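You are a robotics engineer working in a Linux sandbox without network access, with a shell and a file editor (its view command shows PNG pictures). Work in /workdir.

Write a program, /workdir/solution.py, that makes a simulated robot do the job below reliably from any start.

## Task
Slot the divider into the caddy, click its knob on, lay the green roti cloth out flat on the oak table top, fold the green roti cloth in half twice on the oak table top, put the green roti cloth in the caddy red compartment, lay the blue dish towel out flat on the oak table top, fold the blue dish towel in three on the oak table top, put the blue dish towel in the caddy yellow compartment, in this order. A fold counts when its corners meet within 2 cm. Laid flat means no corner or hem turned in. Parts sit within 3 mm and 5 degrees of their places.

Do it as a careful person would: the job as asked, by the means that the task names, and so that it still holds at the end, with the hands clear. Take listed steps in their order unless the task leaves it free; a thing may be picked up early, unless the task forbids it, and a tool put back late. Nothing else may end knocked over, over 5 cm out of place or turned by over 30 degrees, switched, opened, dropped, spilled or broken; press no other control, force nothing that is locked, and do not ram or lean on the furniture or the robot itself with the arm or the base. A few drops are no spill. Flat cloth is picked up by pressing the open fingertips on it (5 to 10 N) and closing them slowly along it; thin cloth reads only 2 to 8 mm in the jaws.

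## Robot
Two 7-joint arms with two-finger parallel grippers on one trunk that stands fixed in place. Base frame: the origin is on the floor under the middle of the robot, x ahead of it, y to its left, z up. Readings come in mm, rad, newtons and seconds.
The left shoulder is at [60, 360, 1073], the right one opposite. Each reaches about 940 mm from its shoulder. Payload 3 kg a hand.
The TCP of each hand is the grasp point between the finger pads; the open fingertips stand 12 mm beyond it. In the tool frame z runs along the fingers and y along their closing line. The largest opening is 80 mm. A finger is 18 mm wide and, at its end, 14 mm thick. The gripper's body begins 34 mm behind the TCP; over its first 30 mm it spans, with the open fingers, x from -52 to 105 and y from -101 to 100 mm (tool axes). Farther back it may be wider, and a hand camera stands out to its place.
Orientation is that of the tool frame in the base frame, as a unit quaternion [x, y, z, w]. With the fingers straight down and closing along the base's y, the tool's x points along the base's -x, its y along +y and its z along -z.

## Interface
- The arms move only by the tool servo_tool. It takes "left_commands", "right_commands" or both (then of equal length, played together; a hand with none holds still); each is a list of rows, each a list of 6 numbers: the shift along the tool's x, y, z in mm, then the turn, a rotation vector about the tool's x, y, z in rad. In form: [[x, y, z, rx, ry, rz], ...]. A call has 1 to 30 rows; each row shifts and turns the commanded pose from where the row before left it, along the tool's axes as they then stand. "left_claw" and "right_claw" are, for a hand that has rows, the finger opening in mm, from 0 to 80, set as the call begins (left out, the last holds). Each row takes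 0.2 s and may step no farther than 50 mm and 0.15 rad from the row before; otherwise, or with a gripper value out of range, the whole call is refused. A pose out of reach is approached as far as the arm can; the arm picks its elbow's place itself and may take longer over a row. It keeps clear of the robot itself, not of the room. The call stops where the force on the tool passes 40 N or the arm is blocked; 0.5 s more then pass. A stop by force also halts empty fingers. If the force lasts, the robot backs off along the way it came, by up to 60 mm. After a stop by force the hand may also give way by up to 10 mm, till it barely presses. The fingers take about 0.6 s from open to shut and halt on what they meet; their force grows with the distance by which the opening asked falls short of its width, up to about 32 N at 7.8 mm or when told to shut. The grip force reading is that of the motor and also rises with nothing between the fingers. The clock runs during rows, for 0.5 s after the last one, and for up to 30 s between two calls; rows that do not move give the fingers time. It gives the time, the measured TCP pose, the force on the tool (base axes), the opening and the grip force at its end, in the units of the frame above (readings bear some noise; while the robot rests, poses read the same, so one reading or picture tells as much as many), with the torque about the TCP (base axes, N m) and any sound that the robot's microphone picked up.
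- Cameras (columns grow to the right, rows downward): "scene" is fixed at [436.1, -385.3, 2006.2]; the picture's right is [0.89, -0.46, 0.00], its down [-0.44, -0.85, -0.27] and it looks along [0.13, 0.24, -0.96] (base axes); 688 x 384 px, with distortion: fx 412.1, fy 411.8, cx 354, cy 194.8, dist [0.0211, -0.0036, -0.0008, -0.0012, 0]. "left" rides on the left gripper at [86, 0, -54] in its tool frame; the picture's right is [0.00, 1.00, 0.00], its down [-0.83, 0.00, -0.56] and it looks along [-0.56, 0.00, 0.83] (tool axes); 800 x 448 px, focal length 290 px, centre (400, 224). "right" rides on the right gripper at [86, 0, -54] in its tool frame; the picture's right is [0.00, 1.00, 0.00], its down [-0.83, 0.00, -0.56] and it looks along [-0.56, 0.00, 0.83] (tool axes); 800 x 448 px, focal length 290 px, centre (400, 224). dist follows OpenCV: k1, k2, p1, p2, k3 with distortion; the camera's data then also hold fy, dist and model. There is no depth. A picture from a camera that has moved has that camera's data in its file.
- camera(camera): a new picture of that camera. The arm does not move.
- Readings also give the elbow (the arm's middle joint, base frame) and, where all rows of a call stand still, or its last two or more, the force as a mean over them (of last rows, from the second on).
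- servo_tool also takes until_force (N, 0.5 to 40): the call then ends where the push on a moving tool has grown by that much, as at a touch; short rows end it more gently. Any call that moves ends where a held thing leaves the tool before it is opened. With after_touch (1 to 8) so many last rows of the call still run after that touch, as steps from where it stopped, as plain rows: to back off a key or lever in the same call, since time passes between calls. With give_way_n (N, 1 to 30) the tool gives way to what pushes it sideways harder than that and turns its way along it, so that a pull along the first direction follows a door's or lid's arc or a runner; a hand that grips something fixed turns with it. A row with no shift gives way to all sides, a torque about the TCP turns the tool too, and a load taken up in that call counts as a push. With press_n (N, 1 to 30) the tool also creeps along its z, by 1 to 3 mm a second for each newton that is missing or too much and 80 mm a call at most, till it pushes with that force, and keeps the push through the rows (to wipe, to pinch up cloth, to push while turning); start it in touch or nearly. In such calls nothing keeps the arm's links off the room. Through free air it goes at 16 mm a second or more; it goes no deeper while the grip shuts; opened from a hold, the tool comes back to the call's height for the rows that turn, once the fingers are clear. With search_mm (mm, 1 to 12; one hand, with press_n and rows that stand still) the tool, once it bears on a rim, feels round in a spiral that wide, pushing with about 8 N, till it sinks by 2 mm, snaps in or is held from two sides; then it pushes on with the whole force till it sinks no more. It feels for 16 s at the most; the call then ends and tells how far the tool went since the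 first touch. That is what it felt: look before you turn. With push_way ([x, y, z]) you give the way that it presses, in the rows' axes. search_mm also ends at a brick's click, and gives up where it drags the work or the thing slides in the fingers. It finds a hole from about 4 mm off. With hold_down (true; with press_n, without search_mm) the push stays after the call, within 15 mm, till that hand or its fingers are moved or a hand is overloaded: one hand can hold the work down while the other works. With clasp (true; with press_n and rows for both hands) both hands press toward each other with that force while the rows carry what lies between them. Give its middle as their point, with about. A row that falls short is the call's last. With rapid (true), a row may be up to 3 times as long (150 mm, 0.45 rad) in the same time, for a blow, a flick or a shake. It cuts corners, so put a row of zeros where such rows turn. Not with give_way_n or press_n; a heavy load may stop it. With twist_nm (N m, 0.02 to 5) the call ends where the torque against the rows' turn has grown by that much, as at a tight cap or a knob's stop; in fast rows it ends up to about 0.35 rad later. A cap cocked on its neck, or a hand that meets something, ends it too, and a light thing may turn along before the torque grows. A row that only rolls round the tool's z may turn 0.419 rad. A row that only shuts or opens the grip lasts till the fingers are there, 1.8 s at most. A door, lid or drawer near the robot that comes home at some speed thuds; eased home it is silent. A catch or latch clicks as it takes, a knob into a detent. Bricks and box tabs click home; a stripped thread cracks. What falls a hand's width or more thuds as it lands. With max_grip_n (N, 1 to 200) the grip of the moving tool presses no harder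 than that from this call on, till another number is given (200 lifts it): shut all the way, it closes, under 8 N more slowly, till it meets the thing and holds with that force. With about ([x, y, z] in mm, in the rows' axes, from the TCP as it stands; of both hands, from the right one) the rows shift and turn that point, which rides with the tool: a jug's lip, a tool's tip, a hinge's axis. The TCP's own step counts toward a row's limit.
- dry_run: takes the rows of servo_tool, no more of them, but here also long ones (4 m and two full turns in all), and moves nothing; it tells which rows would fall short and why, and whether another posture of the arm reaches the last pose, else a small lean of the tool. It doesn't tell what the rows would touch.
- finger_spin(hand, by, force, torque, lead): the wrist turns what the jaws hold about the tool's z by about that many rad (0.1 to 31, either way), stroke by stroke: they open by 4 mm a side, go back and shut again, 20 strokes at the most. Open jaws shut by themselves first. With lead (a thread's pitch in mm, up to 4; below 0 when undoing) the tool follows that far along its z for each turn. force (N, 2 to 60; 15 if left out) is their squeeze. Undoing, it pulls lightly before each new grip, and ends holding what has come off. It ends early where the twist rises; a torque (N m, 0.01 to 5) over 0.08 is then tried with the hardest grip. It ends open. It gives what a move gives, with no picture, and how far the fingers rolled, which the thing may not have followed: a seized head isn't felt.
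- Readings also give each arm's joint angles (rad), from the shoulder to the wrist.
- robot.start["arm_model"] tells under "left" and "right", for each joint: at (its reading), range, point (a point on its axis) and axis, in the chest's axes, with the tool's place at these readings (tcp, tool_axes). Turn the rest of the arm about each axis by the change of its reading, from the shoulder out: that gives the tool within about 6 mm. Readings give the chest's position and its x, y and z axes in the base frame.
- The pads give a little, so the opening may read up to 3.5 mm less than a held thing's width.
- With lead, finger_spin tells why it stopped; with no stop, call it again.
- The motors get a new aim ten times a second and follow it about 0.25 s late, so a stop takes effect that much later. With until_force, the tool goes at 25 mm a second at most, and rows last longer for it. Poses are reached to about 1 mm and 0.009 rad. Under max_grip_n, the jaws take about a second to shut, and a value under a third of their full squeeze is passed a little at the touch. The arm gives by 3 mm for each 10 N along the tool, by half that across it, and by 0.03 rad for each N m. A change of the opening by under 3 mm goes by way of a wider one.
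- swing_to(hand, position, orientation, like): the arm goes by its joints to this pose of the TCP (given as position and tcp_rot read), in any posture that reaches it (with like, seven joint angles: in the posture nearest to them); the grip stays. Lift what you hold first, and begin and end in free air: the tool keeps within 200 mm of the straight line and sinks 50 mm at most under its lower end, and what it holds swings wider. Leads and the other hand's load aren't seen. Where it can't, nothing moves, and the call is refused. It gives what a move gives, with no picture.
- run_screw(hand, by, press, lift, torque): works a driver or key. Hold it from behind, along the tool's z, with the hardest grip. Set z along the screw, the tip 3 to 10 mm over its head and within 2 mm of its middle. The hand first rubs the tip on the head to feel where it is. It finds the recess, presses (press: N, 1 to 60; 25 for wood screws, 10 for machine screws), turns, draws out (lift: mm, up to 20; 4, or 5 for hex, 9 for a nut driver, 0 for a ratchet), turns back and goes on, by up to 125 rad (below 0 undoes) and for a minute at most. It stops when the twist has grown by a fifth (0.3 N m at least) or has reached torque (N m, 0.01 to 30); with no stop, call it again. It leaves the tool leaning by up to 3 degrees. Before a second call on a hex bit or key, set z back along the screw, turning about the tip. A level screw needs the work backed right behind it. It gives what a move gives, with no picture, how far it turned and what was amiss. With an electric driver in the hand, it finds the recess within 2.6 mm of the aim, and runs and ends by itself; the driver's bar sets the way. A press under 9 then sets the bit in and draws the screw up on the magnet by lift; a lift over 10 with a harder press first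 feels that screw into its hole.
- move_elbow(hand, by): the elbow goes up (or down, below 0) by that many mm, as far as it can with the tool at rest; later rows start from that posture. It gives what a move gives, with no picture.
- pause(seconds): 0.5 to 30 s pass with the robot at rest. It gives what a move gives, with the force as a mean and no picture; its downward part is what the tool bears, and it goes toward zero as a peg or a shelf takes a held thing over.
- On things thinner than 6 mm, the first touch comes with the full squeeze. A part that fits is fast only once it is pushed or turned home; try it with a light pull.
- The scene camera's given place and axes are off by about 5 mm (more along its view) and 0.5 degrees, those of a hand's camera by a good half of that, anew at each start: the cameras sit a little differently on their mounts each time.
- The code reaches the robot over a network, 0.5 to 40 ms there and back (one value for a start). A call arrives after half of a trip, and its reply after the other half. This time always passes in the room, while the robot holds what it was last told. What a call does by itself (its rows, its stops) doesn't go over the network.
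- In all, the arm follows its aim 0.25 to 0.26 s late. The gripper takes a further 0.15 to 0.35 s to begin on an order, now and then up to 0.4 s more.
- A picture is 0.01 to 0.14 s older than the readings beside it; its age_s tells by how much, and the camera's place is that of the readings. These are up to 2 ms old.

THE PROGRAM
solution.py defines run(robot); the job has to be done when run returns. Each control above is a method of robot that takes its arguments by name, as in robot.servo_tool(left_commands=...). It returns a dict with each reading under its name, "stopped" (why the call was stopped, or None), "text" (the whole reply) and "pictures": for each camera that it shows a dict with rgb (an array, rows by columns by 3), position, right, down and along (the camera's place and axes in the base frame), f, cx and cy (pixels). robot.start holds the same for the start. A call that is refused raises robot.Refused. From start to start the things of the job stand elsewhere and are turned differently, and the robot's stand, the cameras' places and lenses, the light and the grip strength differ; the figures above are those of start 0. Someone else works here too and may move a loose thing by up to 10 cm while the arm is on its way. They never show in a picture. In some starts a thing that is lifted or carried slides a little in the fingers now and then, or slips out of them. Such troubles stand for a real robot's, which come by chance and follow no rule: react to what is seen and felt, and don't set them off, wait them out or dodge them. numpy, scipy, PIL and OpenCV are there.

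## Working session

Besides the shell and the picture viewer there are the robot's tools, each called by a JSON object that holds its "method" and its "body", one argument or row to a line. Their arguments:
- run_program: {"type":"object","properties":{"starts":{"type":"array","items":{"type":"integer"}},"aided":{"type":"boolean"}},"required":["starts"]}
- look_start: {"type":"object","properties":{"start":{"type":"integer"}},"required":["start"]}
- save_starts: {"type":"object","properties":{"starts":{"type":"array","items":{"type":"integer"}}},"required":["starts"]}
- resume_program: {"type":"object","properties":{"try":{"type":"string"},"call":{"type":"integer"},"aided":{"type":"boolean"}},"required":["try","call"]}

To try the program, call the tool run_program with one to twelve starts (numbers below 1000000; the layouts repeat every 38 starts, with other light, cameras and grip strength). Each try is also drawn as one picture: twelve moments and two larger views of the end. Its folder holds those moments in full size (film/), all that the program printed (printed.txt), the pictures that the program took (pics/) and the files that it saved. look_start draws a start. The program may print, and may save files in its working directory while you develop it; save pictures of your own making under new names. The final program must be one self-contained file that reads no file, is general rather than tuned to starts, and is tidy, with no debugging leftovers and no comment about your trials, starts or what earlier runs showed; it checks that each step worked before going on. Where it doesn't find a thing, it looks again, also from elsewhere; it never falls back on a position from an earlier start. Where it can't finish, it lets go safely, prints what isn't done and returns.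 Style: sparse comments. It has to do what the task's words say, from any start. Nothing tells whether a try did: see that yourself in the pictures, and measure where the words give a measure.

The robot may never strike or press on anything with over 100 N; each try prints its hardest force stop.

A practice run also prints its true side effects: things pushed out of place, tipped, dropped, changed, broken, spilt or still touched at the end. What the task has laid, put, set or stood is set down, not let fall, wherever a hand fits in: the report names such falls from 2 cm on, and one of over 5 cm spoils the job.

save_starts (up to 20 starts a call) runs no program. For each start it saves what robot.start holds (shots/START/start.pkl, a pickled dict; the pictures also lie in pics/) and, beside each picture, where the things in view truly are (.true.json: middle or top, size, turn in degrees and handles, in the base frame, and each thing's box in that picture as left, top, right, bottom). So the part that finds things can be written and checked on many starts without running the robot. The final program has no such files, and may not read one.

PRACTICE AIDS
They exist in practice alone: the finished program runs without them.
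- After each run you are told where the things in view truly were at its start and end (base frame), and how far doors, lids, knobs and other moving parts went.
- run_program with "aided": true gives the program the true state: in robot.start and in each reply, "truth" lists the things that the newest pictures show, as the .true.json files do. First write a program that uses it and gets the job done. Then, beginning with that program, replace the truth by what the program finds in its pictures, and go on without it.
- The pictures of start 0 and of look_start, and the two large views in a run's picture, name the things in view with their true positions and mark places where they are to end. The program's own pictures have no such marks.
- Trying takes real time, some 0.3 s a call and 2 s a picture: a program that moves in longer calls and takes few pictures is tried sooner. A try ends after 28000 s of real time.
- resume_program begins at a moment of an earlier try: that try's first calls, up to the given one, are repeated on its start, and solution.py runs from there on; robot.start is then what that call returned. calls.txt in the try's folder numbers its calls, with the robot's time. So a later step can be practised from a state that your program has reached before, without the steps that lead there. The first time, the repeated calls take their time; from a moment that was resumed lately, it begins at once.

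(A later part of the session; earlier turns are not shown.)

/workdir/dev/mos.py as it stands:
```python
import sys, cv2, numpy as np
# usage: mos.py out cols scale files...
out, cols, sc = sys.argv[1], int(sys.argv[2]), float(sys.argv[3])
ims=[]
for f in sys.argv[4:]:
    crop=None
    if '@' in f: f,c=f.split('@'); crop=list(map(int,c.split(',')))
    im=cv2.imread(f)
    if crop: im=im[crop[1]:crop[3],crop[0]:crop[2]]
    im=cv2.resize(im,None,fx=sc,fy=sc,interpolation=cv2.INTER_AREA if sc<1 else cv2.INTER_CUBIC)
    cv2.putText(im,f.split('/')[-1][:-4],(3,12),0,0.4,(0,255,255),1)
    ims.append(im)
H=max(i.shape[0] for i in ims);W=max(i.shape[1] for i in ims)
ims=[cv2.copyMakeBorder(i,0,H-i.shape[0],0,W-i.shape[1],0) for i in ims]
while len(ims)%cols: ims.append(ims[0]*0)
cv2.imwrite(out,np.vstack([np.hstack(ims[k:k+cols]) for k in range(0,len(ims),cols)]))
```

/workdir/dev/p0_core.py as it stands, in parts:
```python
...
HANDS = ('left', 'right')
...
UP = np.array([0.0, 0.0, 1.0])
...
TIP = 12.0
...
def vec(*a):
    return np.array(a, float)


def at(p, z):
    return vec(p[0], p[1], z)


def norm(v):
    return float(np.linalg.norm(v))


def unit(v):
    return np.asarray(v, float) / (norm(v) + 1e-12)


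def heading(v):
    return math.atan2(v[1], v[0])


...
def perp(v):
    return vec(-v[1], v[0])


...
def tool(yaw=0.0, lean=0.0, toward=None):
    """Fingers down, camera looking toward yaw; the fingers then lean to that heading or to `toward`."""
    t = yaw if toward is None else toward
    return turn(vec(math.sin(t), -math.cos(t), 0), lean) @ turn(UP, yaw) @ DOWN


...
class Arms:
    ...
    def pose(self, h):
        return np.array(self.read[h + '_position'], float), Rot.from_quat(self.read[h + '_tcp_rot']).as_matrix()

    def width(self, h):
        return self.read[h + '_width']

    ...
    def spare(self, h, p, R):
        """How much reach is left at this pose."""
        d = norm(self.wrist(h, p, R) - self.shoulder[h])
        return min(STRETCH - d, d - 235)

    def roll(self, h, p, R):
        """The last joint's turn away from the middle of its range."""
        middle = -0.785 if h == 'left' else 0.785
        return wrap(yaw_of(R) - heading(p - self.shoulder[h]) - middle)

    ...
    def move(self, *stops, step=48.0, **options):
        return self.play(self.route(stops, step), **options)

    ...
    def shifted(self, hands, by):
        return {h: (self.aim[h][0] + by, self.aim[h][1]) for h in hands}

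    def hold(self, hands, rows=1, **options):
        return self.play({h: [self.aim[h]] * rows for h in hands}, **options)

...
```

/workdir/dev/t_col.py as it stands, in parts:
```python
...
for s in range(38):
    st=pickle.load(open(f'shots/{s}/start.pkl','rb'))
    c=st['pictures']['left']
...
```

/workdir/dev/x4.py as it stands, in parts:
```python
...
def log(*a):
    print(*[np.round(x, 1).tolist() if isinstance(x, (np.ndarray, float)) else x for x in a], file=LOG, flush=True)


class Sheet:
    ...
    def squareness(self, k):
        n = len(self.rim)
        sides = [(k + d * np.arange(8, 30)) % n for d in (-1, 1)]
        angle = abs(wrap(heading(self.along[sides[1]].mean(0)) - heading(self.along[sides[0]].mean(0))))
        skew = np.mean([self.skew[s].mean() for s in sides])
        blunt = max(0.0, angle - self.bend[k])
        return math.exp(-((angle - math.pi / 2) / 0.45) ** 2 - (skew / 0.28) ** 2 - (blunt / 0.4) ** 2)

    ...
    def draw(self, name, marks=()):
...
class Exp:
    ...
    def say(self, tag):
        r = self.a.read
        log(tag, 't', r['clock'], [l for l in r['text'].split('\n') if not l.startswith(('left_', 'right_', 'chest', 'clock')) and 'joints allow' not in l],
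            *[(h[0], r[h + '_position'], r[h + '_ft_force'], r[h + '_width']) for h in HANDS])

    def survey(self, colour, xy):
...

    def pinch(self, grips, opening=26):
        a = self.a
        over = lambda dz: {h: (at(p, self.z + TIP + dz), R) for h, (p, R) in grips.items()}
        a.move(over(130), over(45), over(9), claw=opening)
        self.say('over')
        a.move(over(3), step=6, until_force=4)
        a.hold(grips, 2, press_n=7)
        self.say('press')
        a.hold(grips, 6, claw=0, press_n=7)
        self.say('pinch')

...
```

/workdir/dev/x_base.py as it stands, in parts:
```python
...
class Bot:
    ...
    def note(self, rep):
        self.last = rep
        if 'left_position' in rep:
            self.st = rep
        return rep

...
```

View /workdir/view/a.png

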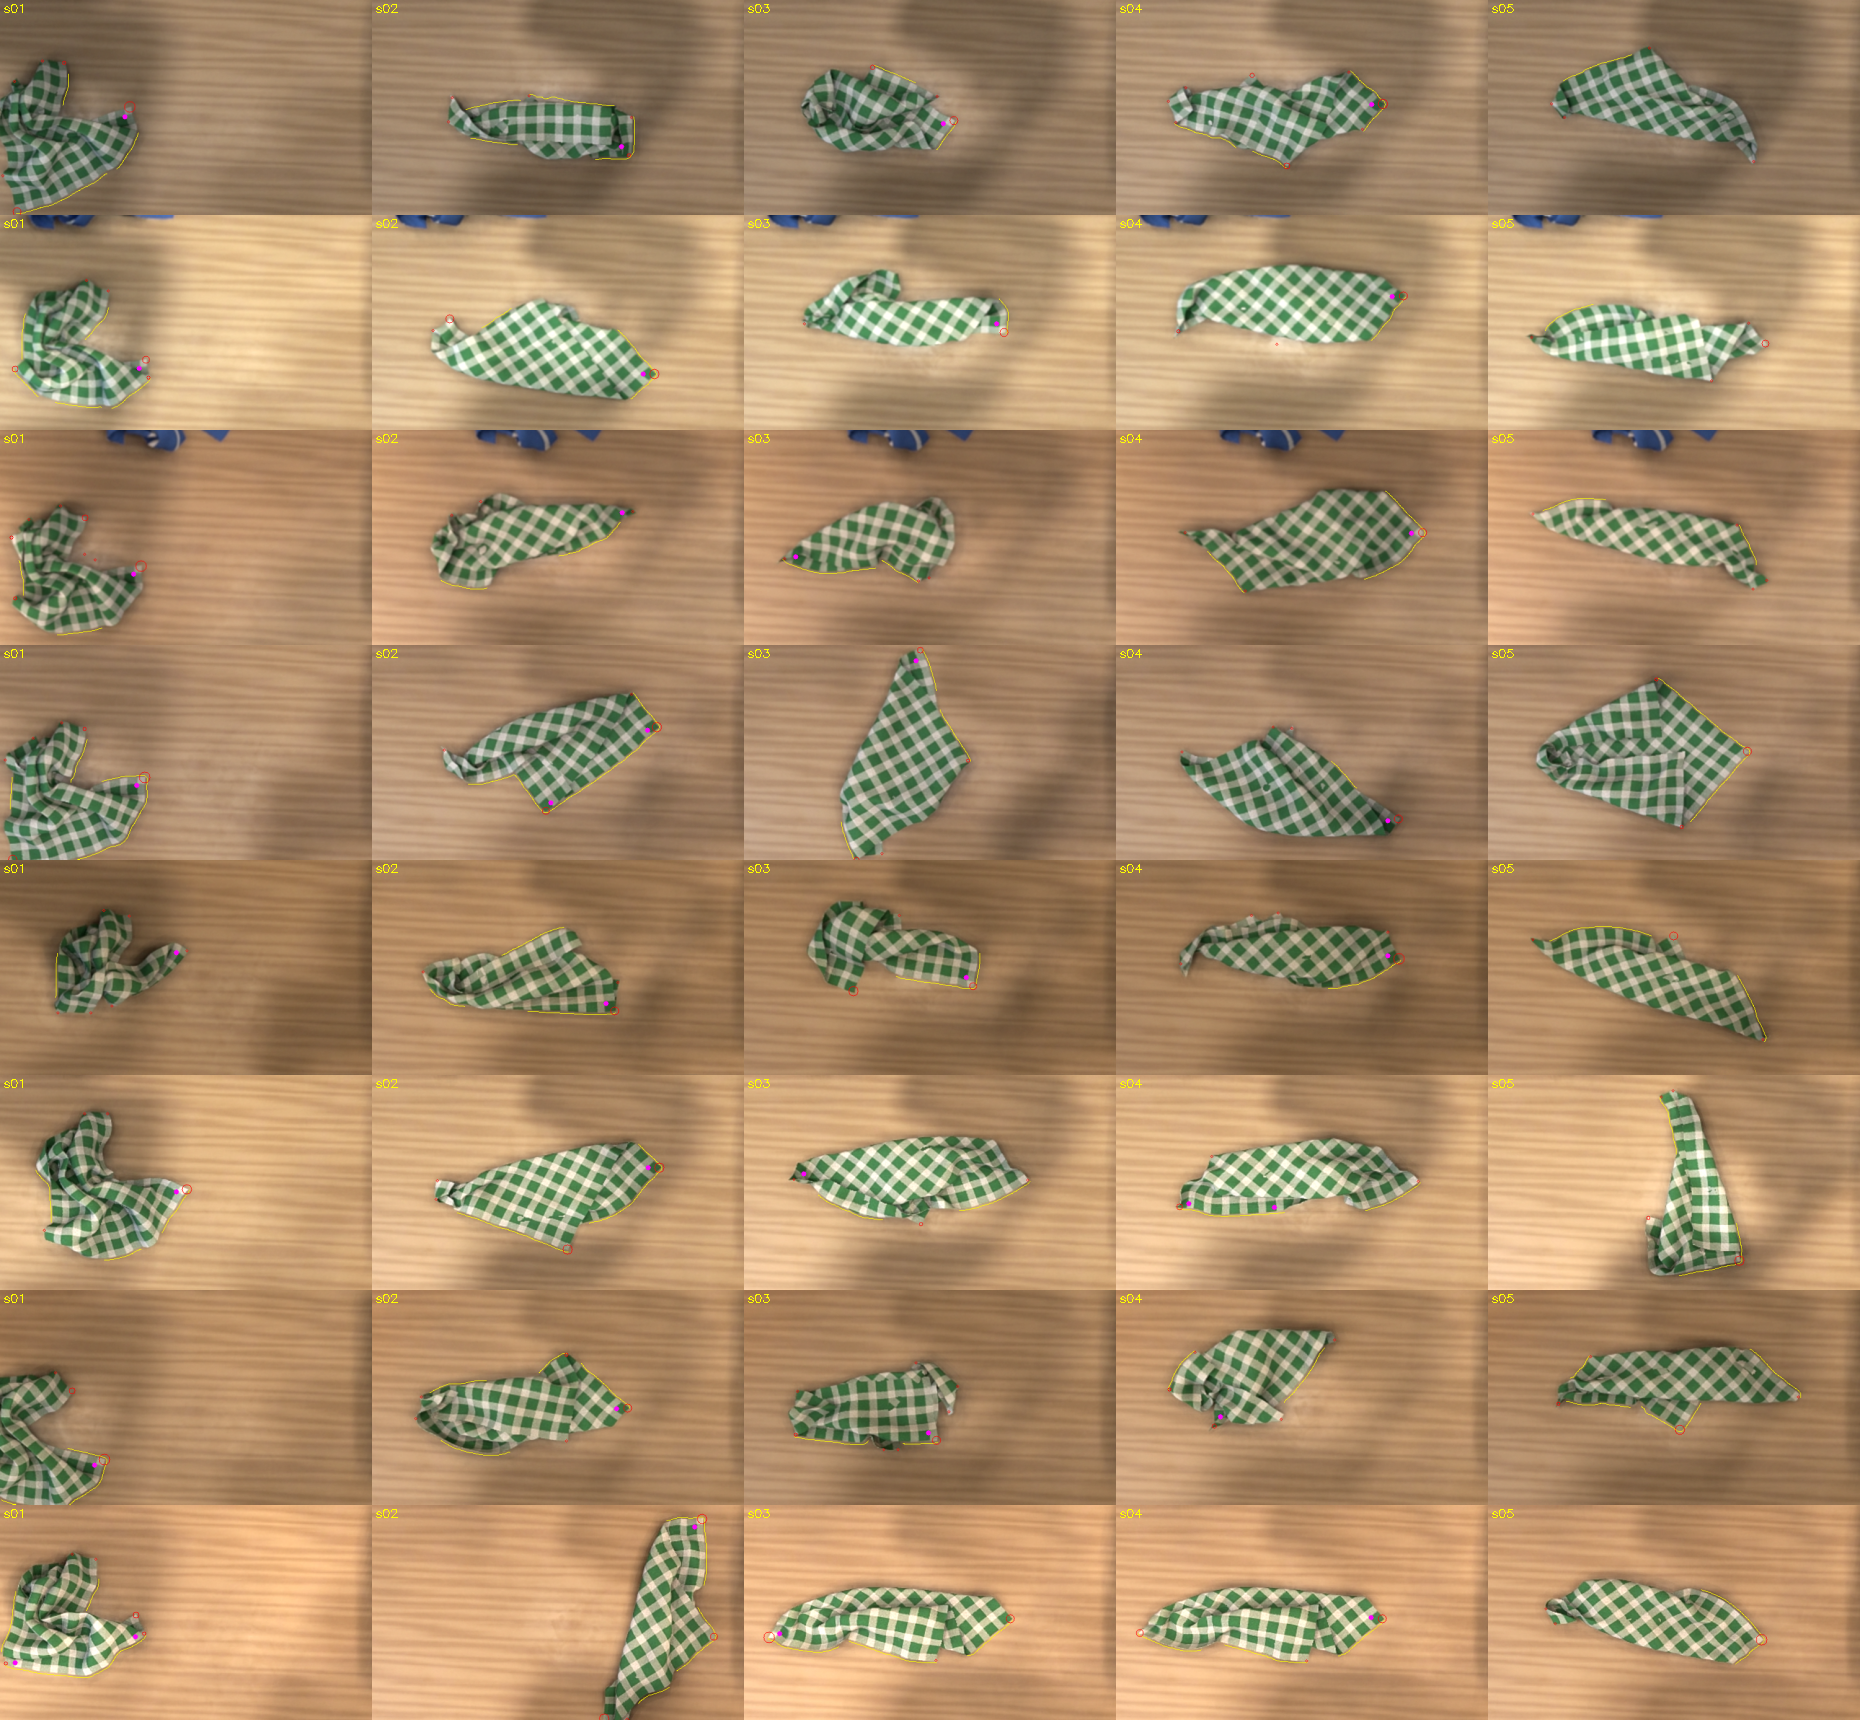

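```bash
cd /workdir
grep -h -E "^(pinch|stretch|span)" runs/007_start{30,8,4}/log.txt | sed "s/'stops so far[^]]*\]/]/" | cut -c1-210; for s in 0 2 3 5 21; do grep -h "^pinch" runs/007_start$s/log.txt | sed -E "s/.*\('l', \[[^]]*\], (\[[^]]*\]), ([0-9.-]+)\).*/\1 \2/" | tr '\n' ';'; echo; done; grep -h "^press" runs/007_start{3,21,30}/log.txt | grep "passed its" | cut -c1-50,200-330
```

```text
pinch t 10.2 [] ('l', [435.3, 459.5, 744.6], [0.6, -0.6, 7.0], 0.2) ('r', [474.4, 267.0, 744.2], [0.0, -1.3, 6.7], 1.5)
stretch t 16.6 [] ('l', [346.8, 230.2, 1043.1], [1.5, 0.1, 0.6], 0.2) ('r', [345.6, -10.7, 1042.4], [0.1, -0.3, -0.5], 1.6)
span 238.9
pinch t 38.0 [] ('l', [653.8, -36.9, 743.5], [-1.0, 0.3, 6.2], 4.9) ('r', [451.2, -330.0, 981.1], [-0.9, -0.3, 0.3], 79.8)
pinch t 63.5 [] ('l', [481.0, 426.2, 742.5], [0.7, 0.7, 0.0], 27.4) ('r', [451.7, -330.3, 981.5], [-0.3, -0.3, -0.6], 79.8)
pinch t 89.2 [] ('l', [505.1, 72.3, 743.6], [-1.7, 0.3, 6.8], 1.9) ('r', [451.4, -330.4, 981.6], [0.1, 0.3, 0.3], 79.8)
pinch t 14.2 [] ('l', [500.4, 149.0, 743.5], [-0.7, 0.7, 6.8], 2.2) ('r', [449.9, -331.4, 979.9], [-0.1, 0.4, -0.3], 80.0)
pinch t 38.1 [] ('l', [538.6, -10.8, 743.6], [0.8, -0.7, 6.6], 1.9) ('r', [449.8, -331.3, 980.2], [-0.1, 0.0, -0.5], 80.0)
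pinch t 59.6 [] ('l', [529.5, 338.0, 743.7], [0.4, -0.3, 7.5], 2.5) ('r', [449.7, -331.3, 980.2], [-0.2, 0.0, 0.1], 80.0)
pinch t 85.1 [] ('l', [479.9, 316.7, 743.9], [0.7, -0.1, 9.1], 1.5) ('r', [475.8, 177.1, 744.0], [1.8, -0.1, 6.4], 0.0)
stretch t 91.4 [] ('l', [345.7, 140.3, 1045.2], [0.0, 0.5, -0.3], 1.5) ('r', [344.8, -18.7, 1041.2], [0.7, 0.6, 0.7], 0.0)
span 157.1
pinch t 10.5 [] ('l', [410.6, 263.3, 743.5], [0.1, 1.4, 1.7], 2.0) ('r', [450.7, -330.9, 979.5], [-0.5, 0.4, -0.7], 80.2)
pinch t 34.4 [] ('l', [381.4, 195.4, 744.5], [1.1, -0.2, 3.1], 1.5) ('r', [501.7, 40.4, 743.5], [-1.9, -1.4, 8.6], 0.1)
stretch t 40.1 [] ('l', [294.3, 218.0, 1043.0], [0.4, -0.9, 0.2], 1.5) ('r', [297.1, 1.8, 1043.0], [0.7, -0.5, 0.2], 0.1)
span 214.2
pinch t 59.9 [] ('l', [612.8, 205.0, 743.4], [0.3, 0.7, 6.3], 2.0) ('r', [450.0, -328.6, 982.5], [-0.2, -0.5, -0.3], 79.5)
pinch t 83.0 [] ('l', [354.6, 46.9, 743.6], [-0.3, 0.2, 7.3], 2.0) ('r', [450.4, -328.7, 982.9], [-0.3, 0.6, 0.0], 79.5)
[0.1, 0.0, 8.2] 2.3;[0.5, 1.2, 7.6] 2.4;[0.2, 0.9, 4.8] 2.1;[-0.6, 1.4, 6.4] 2.0;
[0.2, -0.3, 2.1] 2.0;[-0.7, 0.6, 7.7] 1.9;[-0.7, 0.7, 5.1] 2.1;[-0.5, 0.7, 7.8] 2.1;
[-0.2, 0.5, 7.1] 2.2;[-0.7, 0.7, 1.6] 1.7;[0.3, -0.4, 4.5] 1.7;[-0.1, -0.4, 7.9] 2.1;
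[-1.4, -1.2, 8.2] 1.7;[-1.0, -0.5, 6.5] 2.2;[0.3, 1.1, 7.7] 2.3;[0.7, 0.5, 7.5] 1.6;
[0.6, 0.7, 3.0] 1.6;[-0.5, 0.6, 7.4] 1.6;[-1.2, -2.0, 5.5] 2.1;[-0.8, 0.3, 5.9] 2.2;
press t 7.4 ['stops so far: 1, the hardest at 40 Ne measured one'] ('l', [405.7, 280.4, 743.6], [-1.0, -1.2, 3.2], 34.3) ('r', [451.6, -330.6, 979.4], [-0.3, -0.5, 0.2], 80.2)
```

```bash
cd /workdir; python3 - <<'E'
import pickle
d={}
for s in range(38):
    st=pickle.load(open(f'shots/{s}/start.pkl','rb'))
    d[(round(st['left_position'][0]/5),round(st['right_position'][1]/5))]=s
L=[[round(v) for v in pickle.load(open(f'shots/{s}/start.pkl','rb'))['left_position'][:2]+pickle.load(open(f'shots/{s}/start.pkl','rb'))['right_position'][:2]] for s in range(38)]
open('dev/x_id.py','w').write('\n_L = %r\n\n\ndef start_id(robot):\n    s = robot.start\n    return int(np.argmin(np.abs(np.array(_L) - (s["left_position"][:2] + s["right_position"][:2])).sum(1)))\n\n'%L)
s=open('dev/x4.py').read()
head=s[:s.index('    def pinch(self')]
open('dev/x_sheet.py','w').write(head)
E
cat > dev/x5.py <<'E'
    def pinch(self, grips, opening):
        a = self.a
        over = lambda dz: {h: (at(p, self.z + TIP + dz), R) for h, (p, R) in grips.items()}
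        a.move(over(130), over(45), over(8), claw=opening)
        a.move(over(-6), step=14, until_force=3)
        self.say('touch')
        a.hold(grips, 2, press_n=7)
        a.hold(grips, 6, claw=0, press_n=7)
        self.say('pinch')
        ok = all(0.6 < a.width(h) < 12 for h in grips)
        print('w', [a.width(h) for h in grips], end=' ')
        if not ok:
            a.hold(grips, 2, claw=opening)
        return ok

    def lay(self, hands, start, along, hang, span=0.0):
        a = self.a
        def stop(d, z):
            out = {}
            for h in hands:
                side = 1 if h == 'left' else -1
                out[h] = (at(start + along * d + vec(0, side * span / 2), self.z + TIP + z), tool(-side * math.pi / 2) if span else a.aim[h][1])
            return out
        a.move(stop(-15, hang + 45), step=35)
        if span:
            a.move({h: (a.aim[h][0] + vec(0, 55 if h == 'left' else -55, 0), a.aim[h][1]) for h in hands}, step=10, until_force=2.5)
            self.say('stretch')
            was, span = span, norm(a.pose('left')[0] - a.pose('right')[0]) - 6
            print('span', round(was), round(span), end=' ')
            a.move(stop(-15, hang + 45), stop(25, hang + 45), stop(-45, hang + 45), stop(25, hang + 45), stop(-15, hang + 45))
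        a.hold(hands, 2)
        self.robot.camera(camera='scene')
        arc = [stop(15 + (hang + 5) * math.sin(t) ** 1.35, 6 + (hang - 12) * math.cos(t) ** 1.35) for t in np.linspace(0, math.pi / 2, 14)[:-1]]
        a.move(*arc, stop(hang + 25, 6))
        self.say('laid')
        a.hold(hands, 2, claw=40)

    def assign(self, pts, dirs):
        a = self.a
        for hs in (HANDS, HANDS[::-1]):
            grips = {h: (p, tool(heading(d))) for h, p, d in zip(hs, pts, dirs)}
            gap = grips['left'][0] - grips['right'][0]
            if gap[1] < -20 or norm(gap) < 135 + 70 * abs(unit(gap)[0]) or min(a.spare(h, at(p, 742), R) for h, (p, R) in grips.items()) < 0:
                continue
            if min(p[1] for p in pts) < self.tc[1] - 60:
                continue
            return grips

    def corner_grip(self, s, k):
        inward = unit(s.rim[(k + 20) % len(s.rim)] + s.rim[k - 20] - 2 * s.rim[k])
        return s.rim[k] + 20 * inward, inward

    def run(self, colour, xy, size, tries, variant):
        a = self.a
        opening, inset = ((44, 16), (24, 24))[variant]
        for k in range(tries):
            s = self.survey(colour, xy)
            n = len(s.rim)
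            xy = s.middle
            box = cv2.minAreaRect(s.rim.astype(np.float32))
            log('survey', self.n, colour, 'area', s.area, 'box', np.array(box[1]), 'hems', s.hems, 'tips', [(int(k), round(s.squareness(k), 2)) for k in s.tips])
            print('|', s.area // 1000, np.int32(box[1]), end=' ')
            if k == tries - 1 or (s.area > 0.96 * box[1][0] * box[1][1] and s.area > 60000):
                s.draw('s%02d' % self.n)
                return s
            options = []
            for k0, m in s.hems:
                if m < 170:
                    continue
                ends = [(k0 + 18) % n, (k0 + m - 18) % n]
                pts = [s.rim[e] + inset * perp(s.along[e]) for e in ends]
                grips = self.assign(pts, [s.along[(ends[0] + 5) % n], -s.along[(ends[1] - 5) % n]])
                if grips:
                    options.append((1000 + m + sum(60 * s.squareness(e % n) for e in (k0, k0 + m)), grips, norm(pts[0] - pts[1]), size[0] if m > size[0] + 15 else size[1], 'hem'))
            for k0, m in s.hems:
                for end, d in ((k0, 1), (k0 + m, -1)):
                    q = s.squareness(end % n)
                    e = (end + d * min(m - 12, 100)) % n
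                    p = s.rim[e] + inset * perp(s.along[e])
                    far = max(s.tips, key=lambda k: norm(s.rim[k] - s.rim[end % n]))
                    pa, inward = self.corner_grip(s, far)
                    t = s.along[e] * np.sign(s.along[e] @ (pa - p))
                    grips = self.assign([p, pa], [t, inward])
                    if grips and norm(pa - p) > 220 and k:
                        options.append((300 * q + min(m, 112) + norm(s.rim[far] - s.rim[end % n]), grips, norm(pa - p), size[0] * 0.9, 'skew'))
            if options:
                _, grips, span, hang, kind = max(options, key=lambda o: o[0])
                print(kind, end=' ')
                s.draw('s%02d' % self.n, [p for p, R in grips.values()])
                if not self.pinch(grips, opening):
                    continue
                a.move(a.shifted(HANDS, UP * (hang + 30)), step=35)
                start = self.tc + vec(-320, -15 + max(span + 30, 250) / 2)
                self.lay(HANDS, start, vec(1, 0), hang - 15, span - 10)
                xy = start + vec(hang / 2, 0)
            else:
                far = lambda k: norm(s.rim[k] - s.middle)
                ks = sorted(s.tips, key=lambda k: -(s.squareness(k) + far(k) / 200))
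                for k in ks:
                    p, inward = self.corner_grip(s, k)
                    R = min((tool(heading(inward) + d) for d in (0, math.pi)), key=lambda R: abs(a.roll('left', at(p, 742), R)))
                    if a.spare('left', at(p, 742), R) > 0:
                        break
                print('one', end=' ')
                s.draw('s%02d' % self.n, [p])
                if not self.pinch({'left': (p, R)}, 40):
                    continue
                hang = math.hypot(*size) - 30
                a.move(a.shifted(['left'], UP * (hang + 30)), step=35)
                start = self.tc + vec(-190, -20)
                self.lay(['left'], start, vec(0, 1), hang - 10)
                xy = start + vec(0, hang / 2)


def run(robot):
    e = Exp(robot)
    a = e.a
    t0 = time.time()
    sid = start_id(robot)
    if sid in (0, 2, 3, 4, 5, 8):
        e.run('green', e.tc + vec(-190, 370), (275, 275), 5, sid in (3, 4, 5))
    else:
        g = [t for t in robot.start['truth'] if t['name'].startswith('green')][0]['centre']
        a.move({'left': (at(g, 900), tool(0)), 'right': (vec(400, -600, 1000), tool(0))})
        e.pinch({'left': (np.array(g[:2]), tool(0))}, 70)
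        a.move(a.shifted(['left'], UP * 330), {'left': (at(e.tc + vec(-220, -230), 1060), tool(-0.7))}, {'left': (at(e.tc + vec(-220, -230), 830), tool(-0.7))})
        a.hold(['left'], 2, claw=80)
        a.move({'left': (vec(500, 200, 1050), tool(0))})
        e.run('blue', e.tc + vec(80, 280), (280, 400), 5, sid in (21, 22, 30))
    print('real', round(time.time() - t0))
E
cat dev/p0_core.py dev/x_id.py dev/x_sheet.py dev/x5.py > solution.py
```

```text
(no output)
```

{"method": "run_program", "body": {
  "starts": [0,2,3,4,5,8,21,22,30,15,20,36],
  "aided": true
}}

```text
start 0: the program ran to its end; ended at 104 s after 49 calls; force stops 2, the hardest at 40 N; side effects: none; picture: runs/008_start0/film.png
truly, at the start (base frame, mm): caddy divider middle [790.0, -328.0, 767.0], turned -12.0 degrees; divider knob middle [767.0, -152.0, 742.0], turned -93.0 degrees; green roti cloth middle [480.0, 359.0, 746.0]; oak table top top [680.0, -50.0, 730.0], turned -90.0 degrees; caddy red compartment top [530.0, -467.0, 736.0], turned -90.0 degrees; blue dish towel middle [772.0, 228.0, 751.0]; caddy yellow compartment top [530.0, -280.0, 736.0], turned -90.0 degrees; linen caddy middle [530.0, -378.0, 755.0], turned -90.0 degrees
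truly, at the end (base frame, mm): caddy divider middle [790.0, -328.0, 767.0], turned -12.0 degrees; divider knob middle [767.0, -152.0, 742.0], turned -93.0 degrees; green roti cloth middle [572.0, 105.0, 733.0]; oak table top top [680.0, -50.0, 730.0], turned -90.0 degrees; caddy red compartment top [530.0, -467.0, 736.0], turned -90.0 degrees; blue dish towel middle [772.0, 228.0, 751.0]; caddy yellow compartment top [530.0, -280.0, 736.0], turned -90.0 degrees; linen caddy middle [530.0, -378.0, 755.0], turned -90.0 degrees; divider holder middle [790.0, -328.0, 741.0], turned -102.0 degrees
| 31 [207 242] one w [2.6] | 29 [337 129] skew w [2.2, 2.6] span 243 291 | 34 [172 383] skew w [13.1, 16.5] | 33 [165 380] skew w [2.2, 1.9] span 239 261 | 57 [314 239] real 715

start 2: the program ran to its end; ended at 107 s after 56 calls; force stops 0; side effects: none; picture: runs/008_start2/film.png
truly, at the start (base frame, mm): caddy divider middle [736.0, -348.0, 767.0], turned -2.0 degrees; divider knob middle [766.0, -163.0, 742.0], turned -95.0 degrees; green roti cloth middle [488.0, 326.0, 748.0]; oak table top top [680.0, -50.0, 730.0], turned -90.0 degrees; caddy red compartment top [530.0, -467.0, 736.0], turned -90.0 degrees; blue dish towel middle [746.0, 284.0, 749.0]; caddy yellow compartment top [530.0, -280.0, 736.0], turned -90.0 degrees; linen caddy middle [530.0, -378.0, 755.0], turned -90.0 degrees; divider holder middle [736.0, -348.0, 741.0], turned -92.0 degrees
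truly, at the end (base frame, mm): caddy divider middle [736.0, -348.0, 767.0], turned -2.0 degrees; divider knob middle [766.0, -163.0, 742.0], turned -95.0 degrees; green roti cloth middle [528.0, 84.0, 732.0]; oak table top top [680.0, -50.0, 730.0], turned -90.0 degrees; caddy red compartment top [530.0, -467.0, 736.0], turned -90.0 degrees; blue dish towel middle [746.0, 284.0, 749.0]; caddy yellow compartment top [530.0, -280.0, 736.0], turned -90.0 degrees; linen caddy middle [530.0, -378.0, 755.0], turned -90.0 degrees; divider holder middle [736.0, -348.0, 741.0], turned -92.0 degrees
| 26 [214 193] one w [1.8] | 33 [384 130] skew w [2.4, 2.0] span 260 314 | 26 [127 405] skew w [1.9, 2.1] span 230 263 | 56 [332 206] hem w [2.0, 1.8] span 235 249 | 83 [293 298] real 749

start 3: the program ran to its end; ended at 109 s after 54 calls; force stops 0; side effects: none; picture: runs/008_start3/film.png
truly, at the start (base frame, mm): caddy divider middle [824.0, -290.0, 767.0], turned 1.0 degrees; divider knob middle [891.0, -233.0, 742.0], turned -30.0 degrees; green roti cloth middle [514.0, 340.0, 749.0]; oak table top top [730.0, -50.0, 730.0], turned -90.0 degrees; caddy red compartment top [580.0, -467.0, 736.0], turned -90.0 degrees; blue dish towel middle [775.0, 154.0, 747.0]; caddy yellow compartment top [580.0, -280.0, 736.0], turned -90.0 degrees; linen caddy middle [580.0, -378.0, 755.0], turned -90.0 degrees; divider holder middle [824.0, -290.0, 741.0], turned -89.0 degrees
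truly, at the end (base frame, mm): caddy divider middle [824.0, -290.0, 767.0], turned 1.0 degrees; divider knob middle [891.0, -233.0, 742.0], turned -30.0 degrees; green roti cloth middle [663.0, 89.0, 740.0]; oak table top top [730.0, -50.0, 730.0], turned -90.0 degrees; caddy red compartment top [580.0, -467.0, 736.0], turned -90.0 degrees; blue dish towel middle [775.0, 154.0, 747.0]; caddy yellow compartment top [580.0, -280.0, 736.0], turned -90.0 degrees; linen caddy middle [580.0, -378.0, 755.0], turned -90.0 degrees; divider holder middle [824.0, -290.0, 741.0], turned -89.0 degrees
| 26 [219 184] one w [2.7] | 31 [145 329] skew w [1.8, 2.0] span 244 301 | 32 [351 173] one w [1.7] | 35 [164 310] skew w [0.9, 1.7] span 258 325 | 34 [176 353] real 742

start 4: the program ran to its end; ended at 105 s after 49 calls; force stops 0; side effects: none; picture: runs/008_start4/film.png
truly, at the start (base frame, mm): caddy divider middle [688.0, -251.0, 767.0], turned 4.0 degrees; divider knob middle [891.0, -215.0, 742.0], turned 141.0 degrees; green roti cloth middle [405.0, 388.0, 747.0]; oak table top top [630.0, 0.0, 730.0], turned -90.0 degrees; blue dish towel middle [793.0, 269.0, 747.0]; caddy yellow compartment top [480.0, -230.0, 736.0], turned -90.0 degrees; divider holder middle [688.0, -251.0, 741.0], turned -86.0 degrees; linen caddy middle [480.0, -328.0, 755.0], turned -90.0 degrees
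truly, at the end (base frame, mm): caddy divider middle [688.0, -251.0, 767.0], turned 4.0 degrees; divider knob middle [891.0, -215.0, 742.0], turned 141.0 degrees; green roti cloth middle [504.0, 130.0, 734.0]; oak table top top [630.0, 0.0, 730.0], turned -90.0 degrees; caddy red compartment top [480.0, -417.0, 736.0], turned -90.0 degrees; blue dish towel middle [793.0, 269.0, 747.0]; caddy yellow compartment top [480.0, -230.0, 736.0], turned -90.0 degrees; linen caddy middle [480.0, -328.0, 755.0], turned -90.0 degrees; divider holder middle [688.0, -251.0, 741.0], turned -86.0 degrees
| 32 [219 227] one w [1.9] | 26 [322 116] skew w [2.4, 2.2] span 255 332 | 40 [176 367] skew w [0.0, 2.0] | 41 [181 366] skew w [1.0, 2.9] span 242 281 | 59 [242 286] real 616

start 5: the program ran to its end; ended at 87 s after 42 calls; force stops 2, the hardest at 40 N; side effects: none; picture: runs/008_start5/film.png
truly, at the start (base frame, mm): caddy divider middle [713.0, -208.0, 767.0], turned 4.0 degrees; divider knob middle [868.0, -225.0, 742.0], turned 97.0 degrees; green roti cloth middle [453.0, 317.0, 751.0]; oak table top top [630.0, 0.0, 730.0], turned -90.0 degrees; caddy red compartment top [480.0, -417.0, 736.0], turned -90.0 degrees; blue dish towel middle [770.0, 308.0, 749.0]; caddy yellow compartment top [480.0, -230.0, 736.0], turned -90.0 degrees; linen caddy middle [480.0, -328.0, 755.0], turned -90.0 degrees; divider holder middle [713.0, -208.0, 741.0], turned -86.0 degrees
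truly, at the end (base frame, mm): caddy divider middle [713.0, -208.0, 767.0], turned 4.0 degrees; divider knob middle [868.0, -225.0, 742.0], turned 97.0 degrees; green roti cloth middle [526.0, 118.0, 735.0]; oak table top top [630.0, 0.0, 730.0], turned -90.0 degrees; caddy red compartment top [480.0, -417.0, 736.0], turned -90.0 degrees; blue dish towel middle [770.0, 308.0, 749.0]; caddy yellow compartment top [480.0, -230.0, 736.0], turned -90.0 degrees; linen caddy middle [480.0, -328.0, 755.0], turned -90.0 degrees; divider holder middle [713.0, -208.0, 741.0], turned -86.0 degrees
| 19 [143 231] one w [1.7] | 27 [346 107] skew w [0.0, 2.5] | 26 [345 102] skew w [1.7, 2.1] span 253 309 | 49 [246 293] hem w [0.1, 1.9] | 50 [248 294] real 540

start 8: the program ran to its end; ended at 116 s after 56 calls; force stops 0; side effects: none; picture: runs/008_start8/film.png
truly, at the start (base frame, mm): caddy divider middle [769.0, -218.0, 767.0], turned 3.0 degrees; divider knob middle [871.0, -135.0, 742.0], turned -139.0 degrees; green roti cloth middle [511.0, 290.0, 747.0]; oak table top top [680.0, -50.0, 730.0], turned -90.0 degrees; caddy red compartment top [530.0, -467.0, 736.0], turned -90.0 degrees; blue dish towel middle [784.0, 245.0, 745.0]; caddy yellow compartment top [530.0, -280.0, 736.0], turned -90.0 degrees; linen caddy middle [530.0, -378.0, 755.0], turned -90.0 degrees; divider holder middle [769.0, -218.0, 741.0], turned -87.0 degrees
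truly, at the end (base frame, mm): caddy divider middle [769.0, -218.0, 767.0], turned 3.0 degrees; divider knob middle [871.0, -135.0, 742.0], turned -139.0 degrees; green roti cloth middle [626.0, 46.0, 740.0]; oak table top top [680.0, -50.0, 730.0], turned -90.0 degrees; caddy red compartment top [530.0, -467.0, 736.0], turned -90.0 degrees; blue dish towel middle [784.0, 245.0, 745.0]; caddy yellow compartment top [530.0, -280.0, 736.0], turned -90.0 degrees; linen caddy middle [530.0, -378.0, 755.0], turned -90.0 degrees; divider holder middle [769.0, -218.0, 741.0], turned -87.0 degrees
| 32 [239 215] one w [2.3] | 35 [352 167] skew w [2.7, 2.0] span 278 311 | 30 [393 143] hem w [1.8, 2.9] span 174 187 | 29 [367 129] hem w [3.6, 2.9] span 142 155 | 26 [362 123] real 821

start 21: the program ran to its end; ended at 128 s after 50 calls; force stops 0; side effects: none; picture: runs/008_start21/film.png
truly, at the start (base frame, mm): caddy divider middle [754.0, -296.0, 767.0], turned -4.0 degrees; divider knob middle [855.0, -189.0, 742.0], turned -3.0 degrees; green roti cloth middle [461.0, 388.0, 747.0]; oak table top top [680.0, -50.0, 730.0], turned -90.0 degrees; caddy red compartment top [530.0, -467.0, 736.0], turned -90.0 degrees; blue dish towel middle [787.0, 184.0, 749.0]; caddy yellow compartment top [530.0, -280.0, 736.0], turned -90.0 degrees; linen caddy middle [530.0, -378.0, 755.0], turned -90.0 degrees; divider holder middle [754.0, -296.0, 741.0], turned -94.0 degrees
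truly, at the end (base frame, mm): caddy divider middle [754.0, -296.0, 767.0], turned -4.0 degrees; divider knob middle [855.0, -189.0, 742.0], turned -3.0 degrees; green roti cloth middle [453.0, -275.0, 768.0]; oak table top top [680.0, -50.0, 730.0], turned -90.0 degrees; caddy red compartment top [530.0, -467.0, 736.0], turned -90.0 degrees; blue dish towel middle [554.0, 72.0, 734.0]; caddy yellow compartment top [530.0, -280.0, 736.0], turned -90.0 degrees; linen caddy middle [530.0, -378.0, 755.0], turned -90.0 degrees; divider holder middle [754.0, -296.0, 741.0], turned -94.0 degrees
w [2.5] | 24 [266 137] one w [2.9] | 33 [158 317] skew w [2.1, 2.4] span 244 272 | 63 [297 280] hem w [0.0, 0.2] | 65 [303 277] hem w [0.0, 0.0] | 65 [304 278] real 626

start 22: the program ran to its end; ended at 137 s after 57 calls; force stops 0; side effects: none; picture: runs/008_start22/film.png
truly, at the start (base frame, mm): caddy divider middle [754.0, -245.0, 767.0], turned -3.0 degrees; divider knob middle [896.0, -83.0, 742.0], turned -88.0 degrees; green roti cloth middle [478.0, 306.0, 746.0]; oak table top top [680.0, -50.0, 730.0], turned -90.0 degrees; caddy red compartment top [530.0, -467.0, 736.0], turned -90.0 degrees; blue dish towel middle [807.0, 216.0, 749.0]; caddy yellow compartment top [530.0, -280.0, 736.0], turned -90.0 degrees; linen caddy middle [530.0, -378.0, 755.0], turned -90.0 degrees; divider holder middle [754.0, -245.0, 741.0], turned -93.0 degrees; turmeric cup middle [625.0, 625.0, 753.0], turned -90.0 degrees; saffron cup middle [710.0, 625.0, 753.0], turned -90.0 degrees
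truly, at the end (base frame, mm): caddy divider middle [754.0, -245.0, 767.0], turned -3.0 degrees; divider knob middle [896.0, -83.0, 742.0], turned -88.0 degrees; green roti cloth middle [454.0, -282.0, 769.0]; oak table top top [680.0, -50.0, 730.0], turned -90.0 degrees; caddy red compartment top [530.0, -467.0, 736.0], turned -90.0 degrees; blue dish towel middle [579.0, 76.0, 739.0]; caddy yellow compartment top [530.0, -280.0, 736.0], turned -90.0 degrees; linen caddy middle [530.0, -378.0, 755.0], turned -90.0 degrees; divider holder middle [754.0, -245.0, 741.0], turned -93.0 degrees
w [5.3] | 24 [232 171] one w [1.3] | 27 [237 180] one w [6.9] | 33 [139 323] skew w [0.0, 3.1] | 34 [137 322] skew w [1.7, 2.0] span 216 319 | 57 [181 391] real 747

start 30: the program ran to its end; ended at 123 s after 55 calls; force stops 0; side effects: none; picture: runs/008_start30/film.png
truly, at the start (base frame, mm): caddy divider middle [749.0, -257.0, 767.0], turned 1.0 degrees; divider knob middle [879.0, -144.0, 742.0], turned -118.0 degrees; green roti cloth middle [508.0, 381.0, 747.0]; oak table top top [680.0, 0.0, 730.0], turned -90.0 degrees; caddy red compartment top [530.0, -417.0, 736.0], turned -90.0 degrees; blue dish towel middle [771.0, 338.0, 751.0]; caddy yellow compartment top [530.0, -230.0, 736.0], turned -90.0 degrees; linen caddy middle [530.0, -328.0, 755.0], turned -90.0 degrees; divider holder middle [749.0, -257.0, 741.0], turned -89.0 degrees
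truly, at the end (base frame, mm): caddy divider middle [749.0, -257.0, 767.0], turned 1.0 degrees; divider knob middle [879.0, -144.0, 742.0], turned -118.0 degrees; green roti cloth middle [467.0, -207.0, 759.0]; oak table top top [680.0, 0.0, 730.0], turned -90.0 degrees; caddy red compartment top [530.0, -417.0, 736.0], turned -90.0 degrees; blue dish towel middle [460.0, 402.0, 745.0]; caddy yellow compartment top [530.0, -230.0, 736.0], turned -90.0 degrees; linen caddy middle [530.0, -328.0, 755.0], turned -90.0 degrees; divider holder middle [749.0, -257.0, 741.0], turned -89.0 degrees
w [7.9] | 20 [122 270] one w [2.7] | 31 [396 109] skew w [8.4, 6.5] span 286 335 | 27 [401 105] skew w [0.3, 5.9] | 26 [401 108] one w [5.4] | 21 [115 306] real 752

start 15: the program ran to its end; ended at 140 s after 66 calls; force stops 0; side effects: none; picture: runs/008_start15/film.png
truly, at the start (base frame, mm): caddy divider middle [711.0, -221.0, 767.0], turned 0.0 degrees; divider knob middle [839.0, -25.0, 742.0], turned -12.0 degrees; green roti cloth middle [473.0, 384.0, 748.0]; oak table top top [630.0, 0.0, 730.0], turned -90.0 degrees; blue dish towel middle [705.0, 340.0, 746.0]; caddy yellow compartment top [480.0, -230.0, 736.0], turned -90.0 degrees; divider holder middle [711.0, -221.0, 741.0], turned -90.0 degrees; linen caddy middle [480.0, -328.0, 755.0], turned -90.0 degrees
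truly, at the end (base frame, mm): caddy divider middle [711.0, -221.0, 767.0], turned 0.0 degrees; divider knob middle [839.0, -25.0, 742.0], turned -12.0 degrees; green roti cloth middle [412.0, -224.0, 761.0]; oak table top top [630.0, 0.0, 730.0], turned -90.0 degrees; caddy red compartment top [480.0, -417.0, 736.0], turned -90.0 degrees; blue dish towel middle [558.0, 162.0, 737.0]; caddy yellow compartment top [480.0, -230.0, 736.0], turned -90.0 degrees; linen caddy middle [480.0, -328.0, 755.0], turned -90.0 degrees; divider holder middle [711.0, -221.0, 741.0], turned -90.0 degrees
w [4.2] | 27 [143 297] one w [3.5] | 40 [168 327] hem w [2.8, 2.7] span 159 176 | 39 [308 187] skew w [1.9, 1.9] span 263 346 | 79 [256 378] hem w [3.0, 2.5] span 333 356 | 58 [203 396] real 801

start 20: the program ran to its end; ended at 146 s after 62 calls; force stops 0; side effects: none; picture: runs/008_start20/film.png
truly, at the start (base frame, mm): caddy divider middle [853.0, -250.0, 767.0], turned 21.0 degrees; divider knob middle [755.0, -48.0, 742.0], turned -9.0 degrees; green roti cloth middle [513.0, 357.0, 747.0]; oak table top top [680.0, -50.0, 730.0], turned -90.0 degrees; caddy red compartment top [530.0, -467.0, 736.0], turned -90.0 degrees; blue dish towel middle [762.0, 247.0, 747.0]; caddy yellow compartment top [530.0, -280.0, 736.0], turned -90.0 degrees; linen caddy middle [530.0, -378.0, 755.0], turned -90.0 degrees
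truly, at the end (base frame, mm): caddy divider middle [853.0, -250.0, 767.0], turned 21.0 degrees; divider knob middle [755.0, -48.0, 742.0], turned -9.0 degrees; green roti cloth middle [460.0, -273.0, 761.0]; oak table top top [680.0, -50.0, 730.0], turned -90.0 degrees; caddy red compartment top [530.0, -467.0, 736.0], turned -90.0 degrees; blue dish towel middle [571.0, 98.0, 734.0]; caddy yellow compartment top [530.0, -280.0, 736.0], turned -90.0 degrees; linen caddy middle [530.0, -378.0, 755.0], turned -90.0 degrees
w [4.8] | 24 [142 293] one w [3.2] | 27 [305 145] one w [4.1] | 30 [135 321] skew w [2.6, 6.4] span 221 314 | 59 [354 253] hem w [1.9, 2.7] span 301 320 | 78 [256 364] real 792

start 36: the program ran to its end; ended at 138 s after 64 calls; force stops 0; side effects: none; picture: runs/008_start36/film.png
truly, at the start (base frame, mm): caddy divider middle [831.0, -333.0, 767.0], turned 26.0 degrees; divider knob middle [829.0, -52.0, 742.0], turned -8.0 degrees; green roti cloth middle [492.0, 300.0, 746.0]; oak table top top [730.0, -50.0, 730.0], turned -90.0 degrees; caddy red compartment top [580.0, -467.0, 736.0], turned -90.0 degrees; blue dish towel middle [824.0, 238.0, 750.0]; caddy yellow compartment top [580.0, -280.0, 736.0], turned -90.0 degrees
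truly, at the end (base frame, mm): caddy divider middle [831.0, -333.0, 767.0], turned 26.0 degrees; divider knob middle [829.0, -52.0, 742.0], turned -8.0 degrees; green roti cloth middle [505.0, -283.0, 766.0]; oak table top top [730.0, -50.0, 730.0], turned -90.0 degrees; caddy red compartment top [580.0, -467.0, 736.0], turned -90.0 degrees; blue dish towel middle [623.0, 121.0, 733.0]; caddy yellow compartment top [580.0, -280.0, 736.0], turned -90.0 degrees; linen caddy middle [580.0, -378.0, 755.0], turned -90.0 degrees
w [3.8] | 22 [140 251] one w [2.7] | 28 [136 322] skew w [1.9, 2.5] span 210 302 | 75 [379 227] hem w [2.5, 2.3] span 295 311 | 81 [399 213] hem w [2.6, 2.5] span 325 332 | 76 [206 395] real 758
```

```bash
cd /workdir
python3 dev/mos.py view/a.png 5 0.62 $(for s in 0 2 3 4 5 8; do ls runs/008_start$s/s0*.png | sed 's/$/@100,260,676,676/'; done);  python3 dev/mos.py view/b.png 5 0.62 $(for s in 21 22 30 15 20 36; do ls runs/008_start$s/s0*.png | sed 's/$/@100,150,676,676/'; done)
```

```text
(no output)
```

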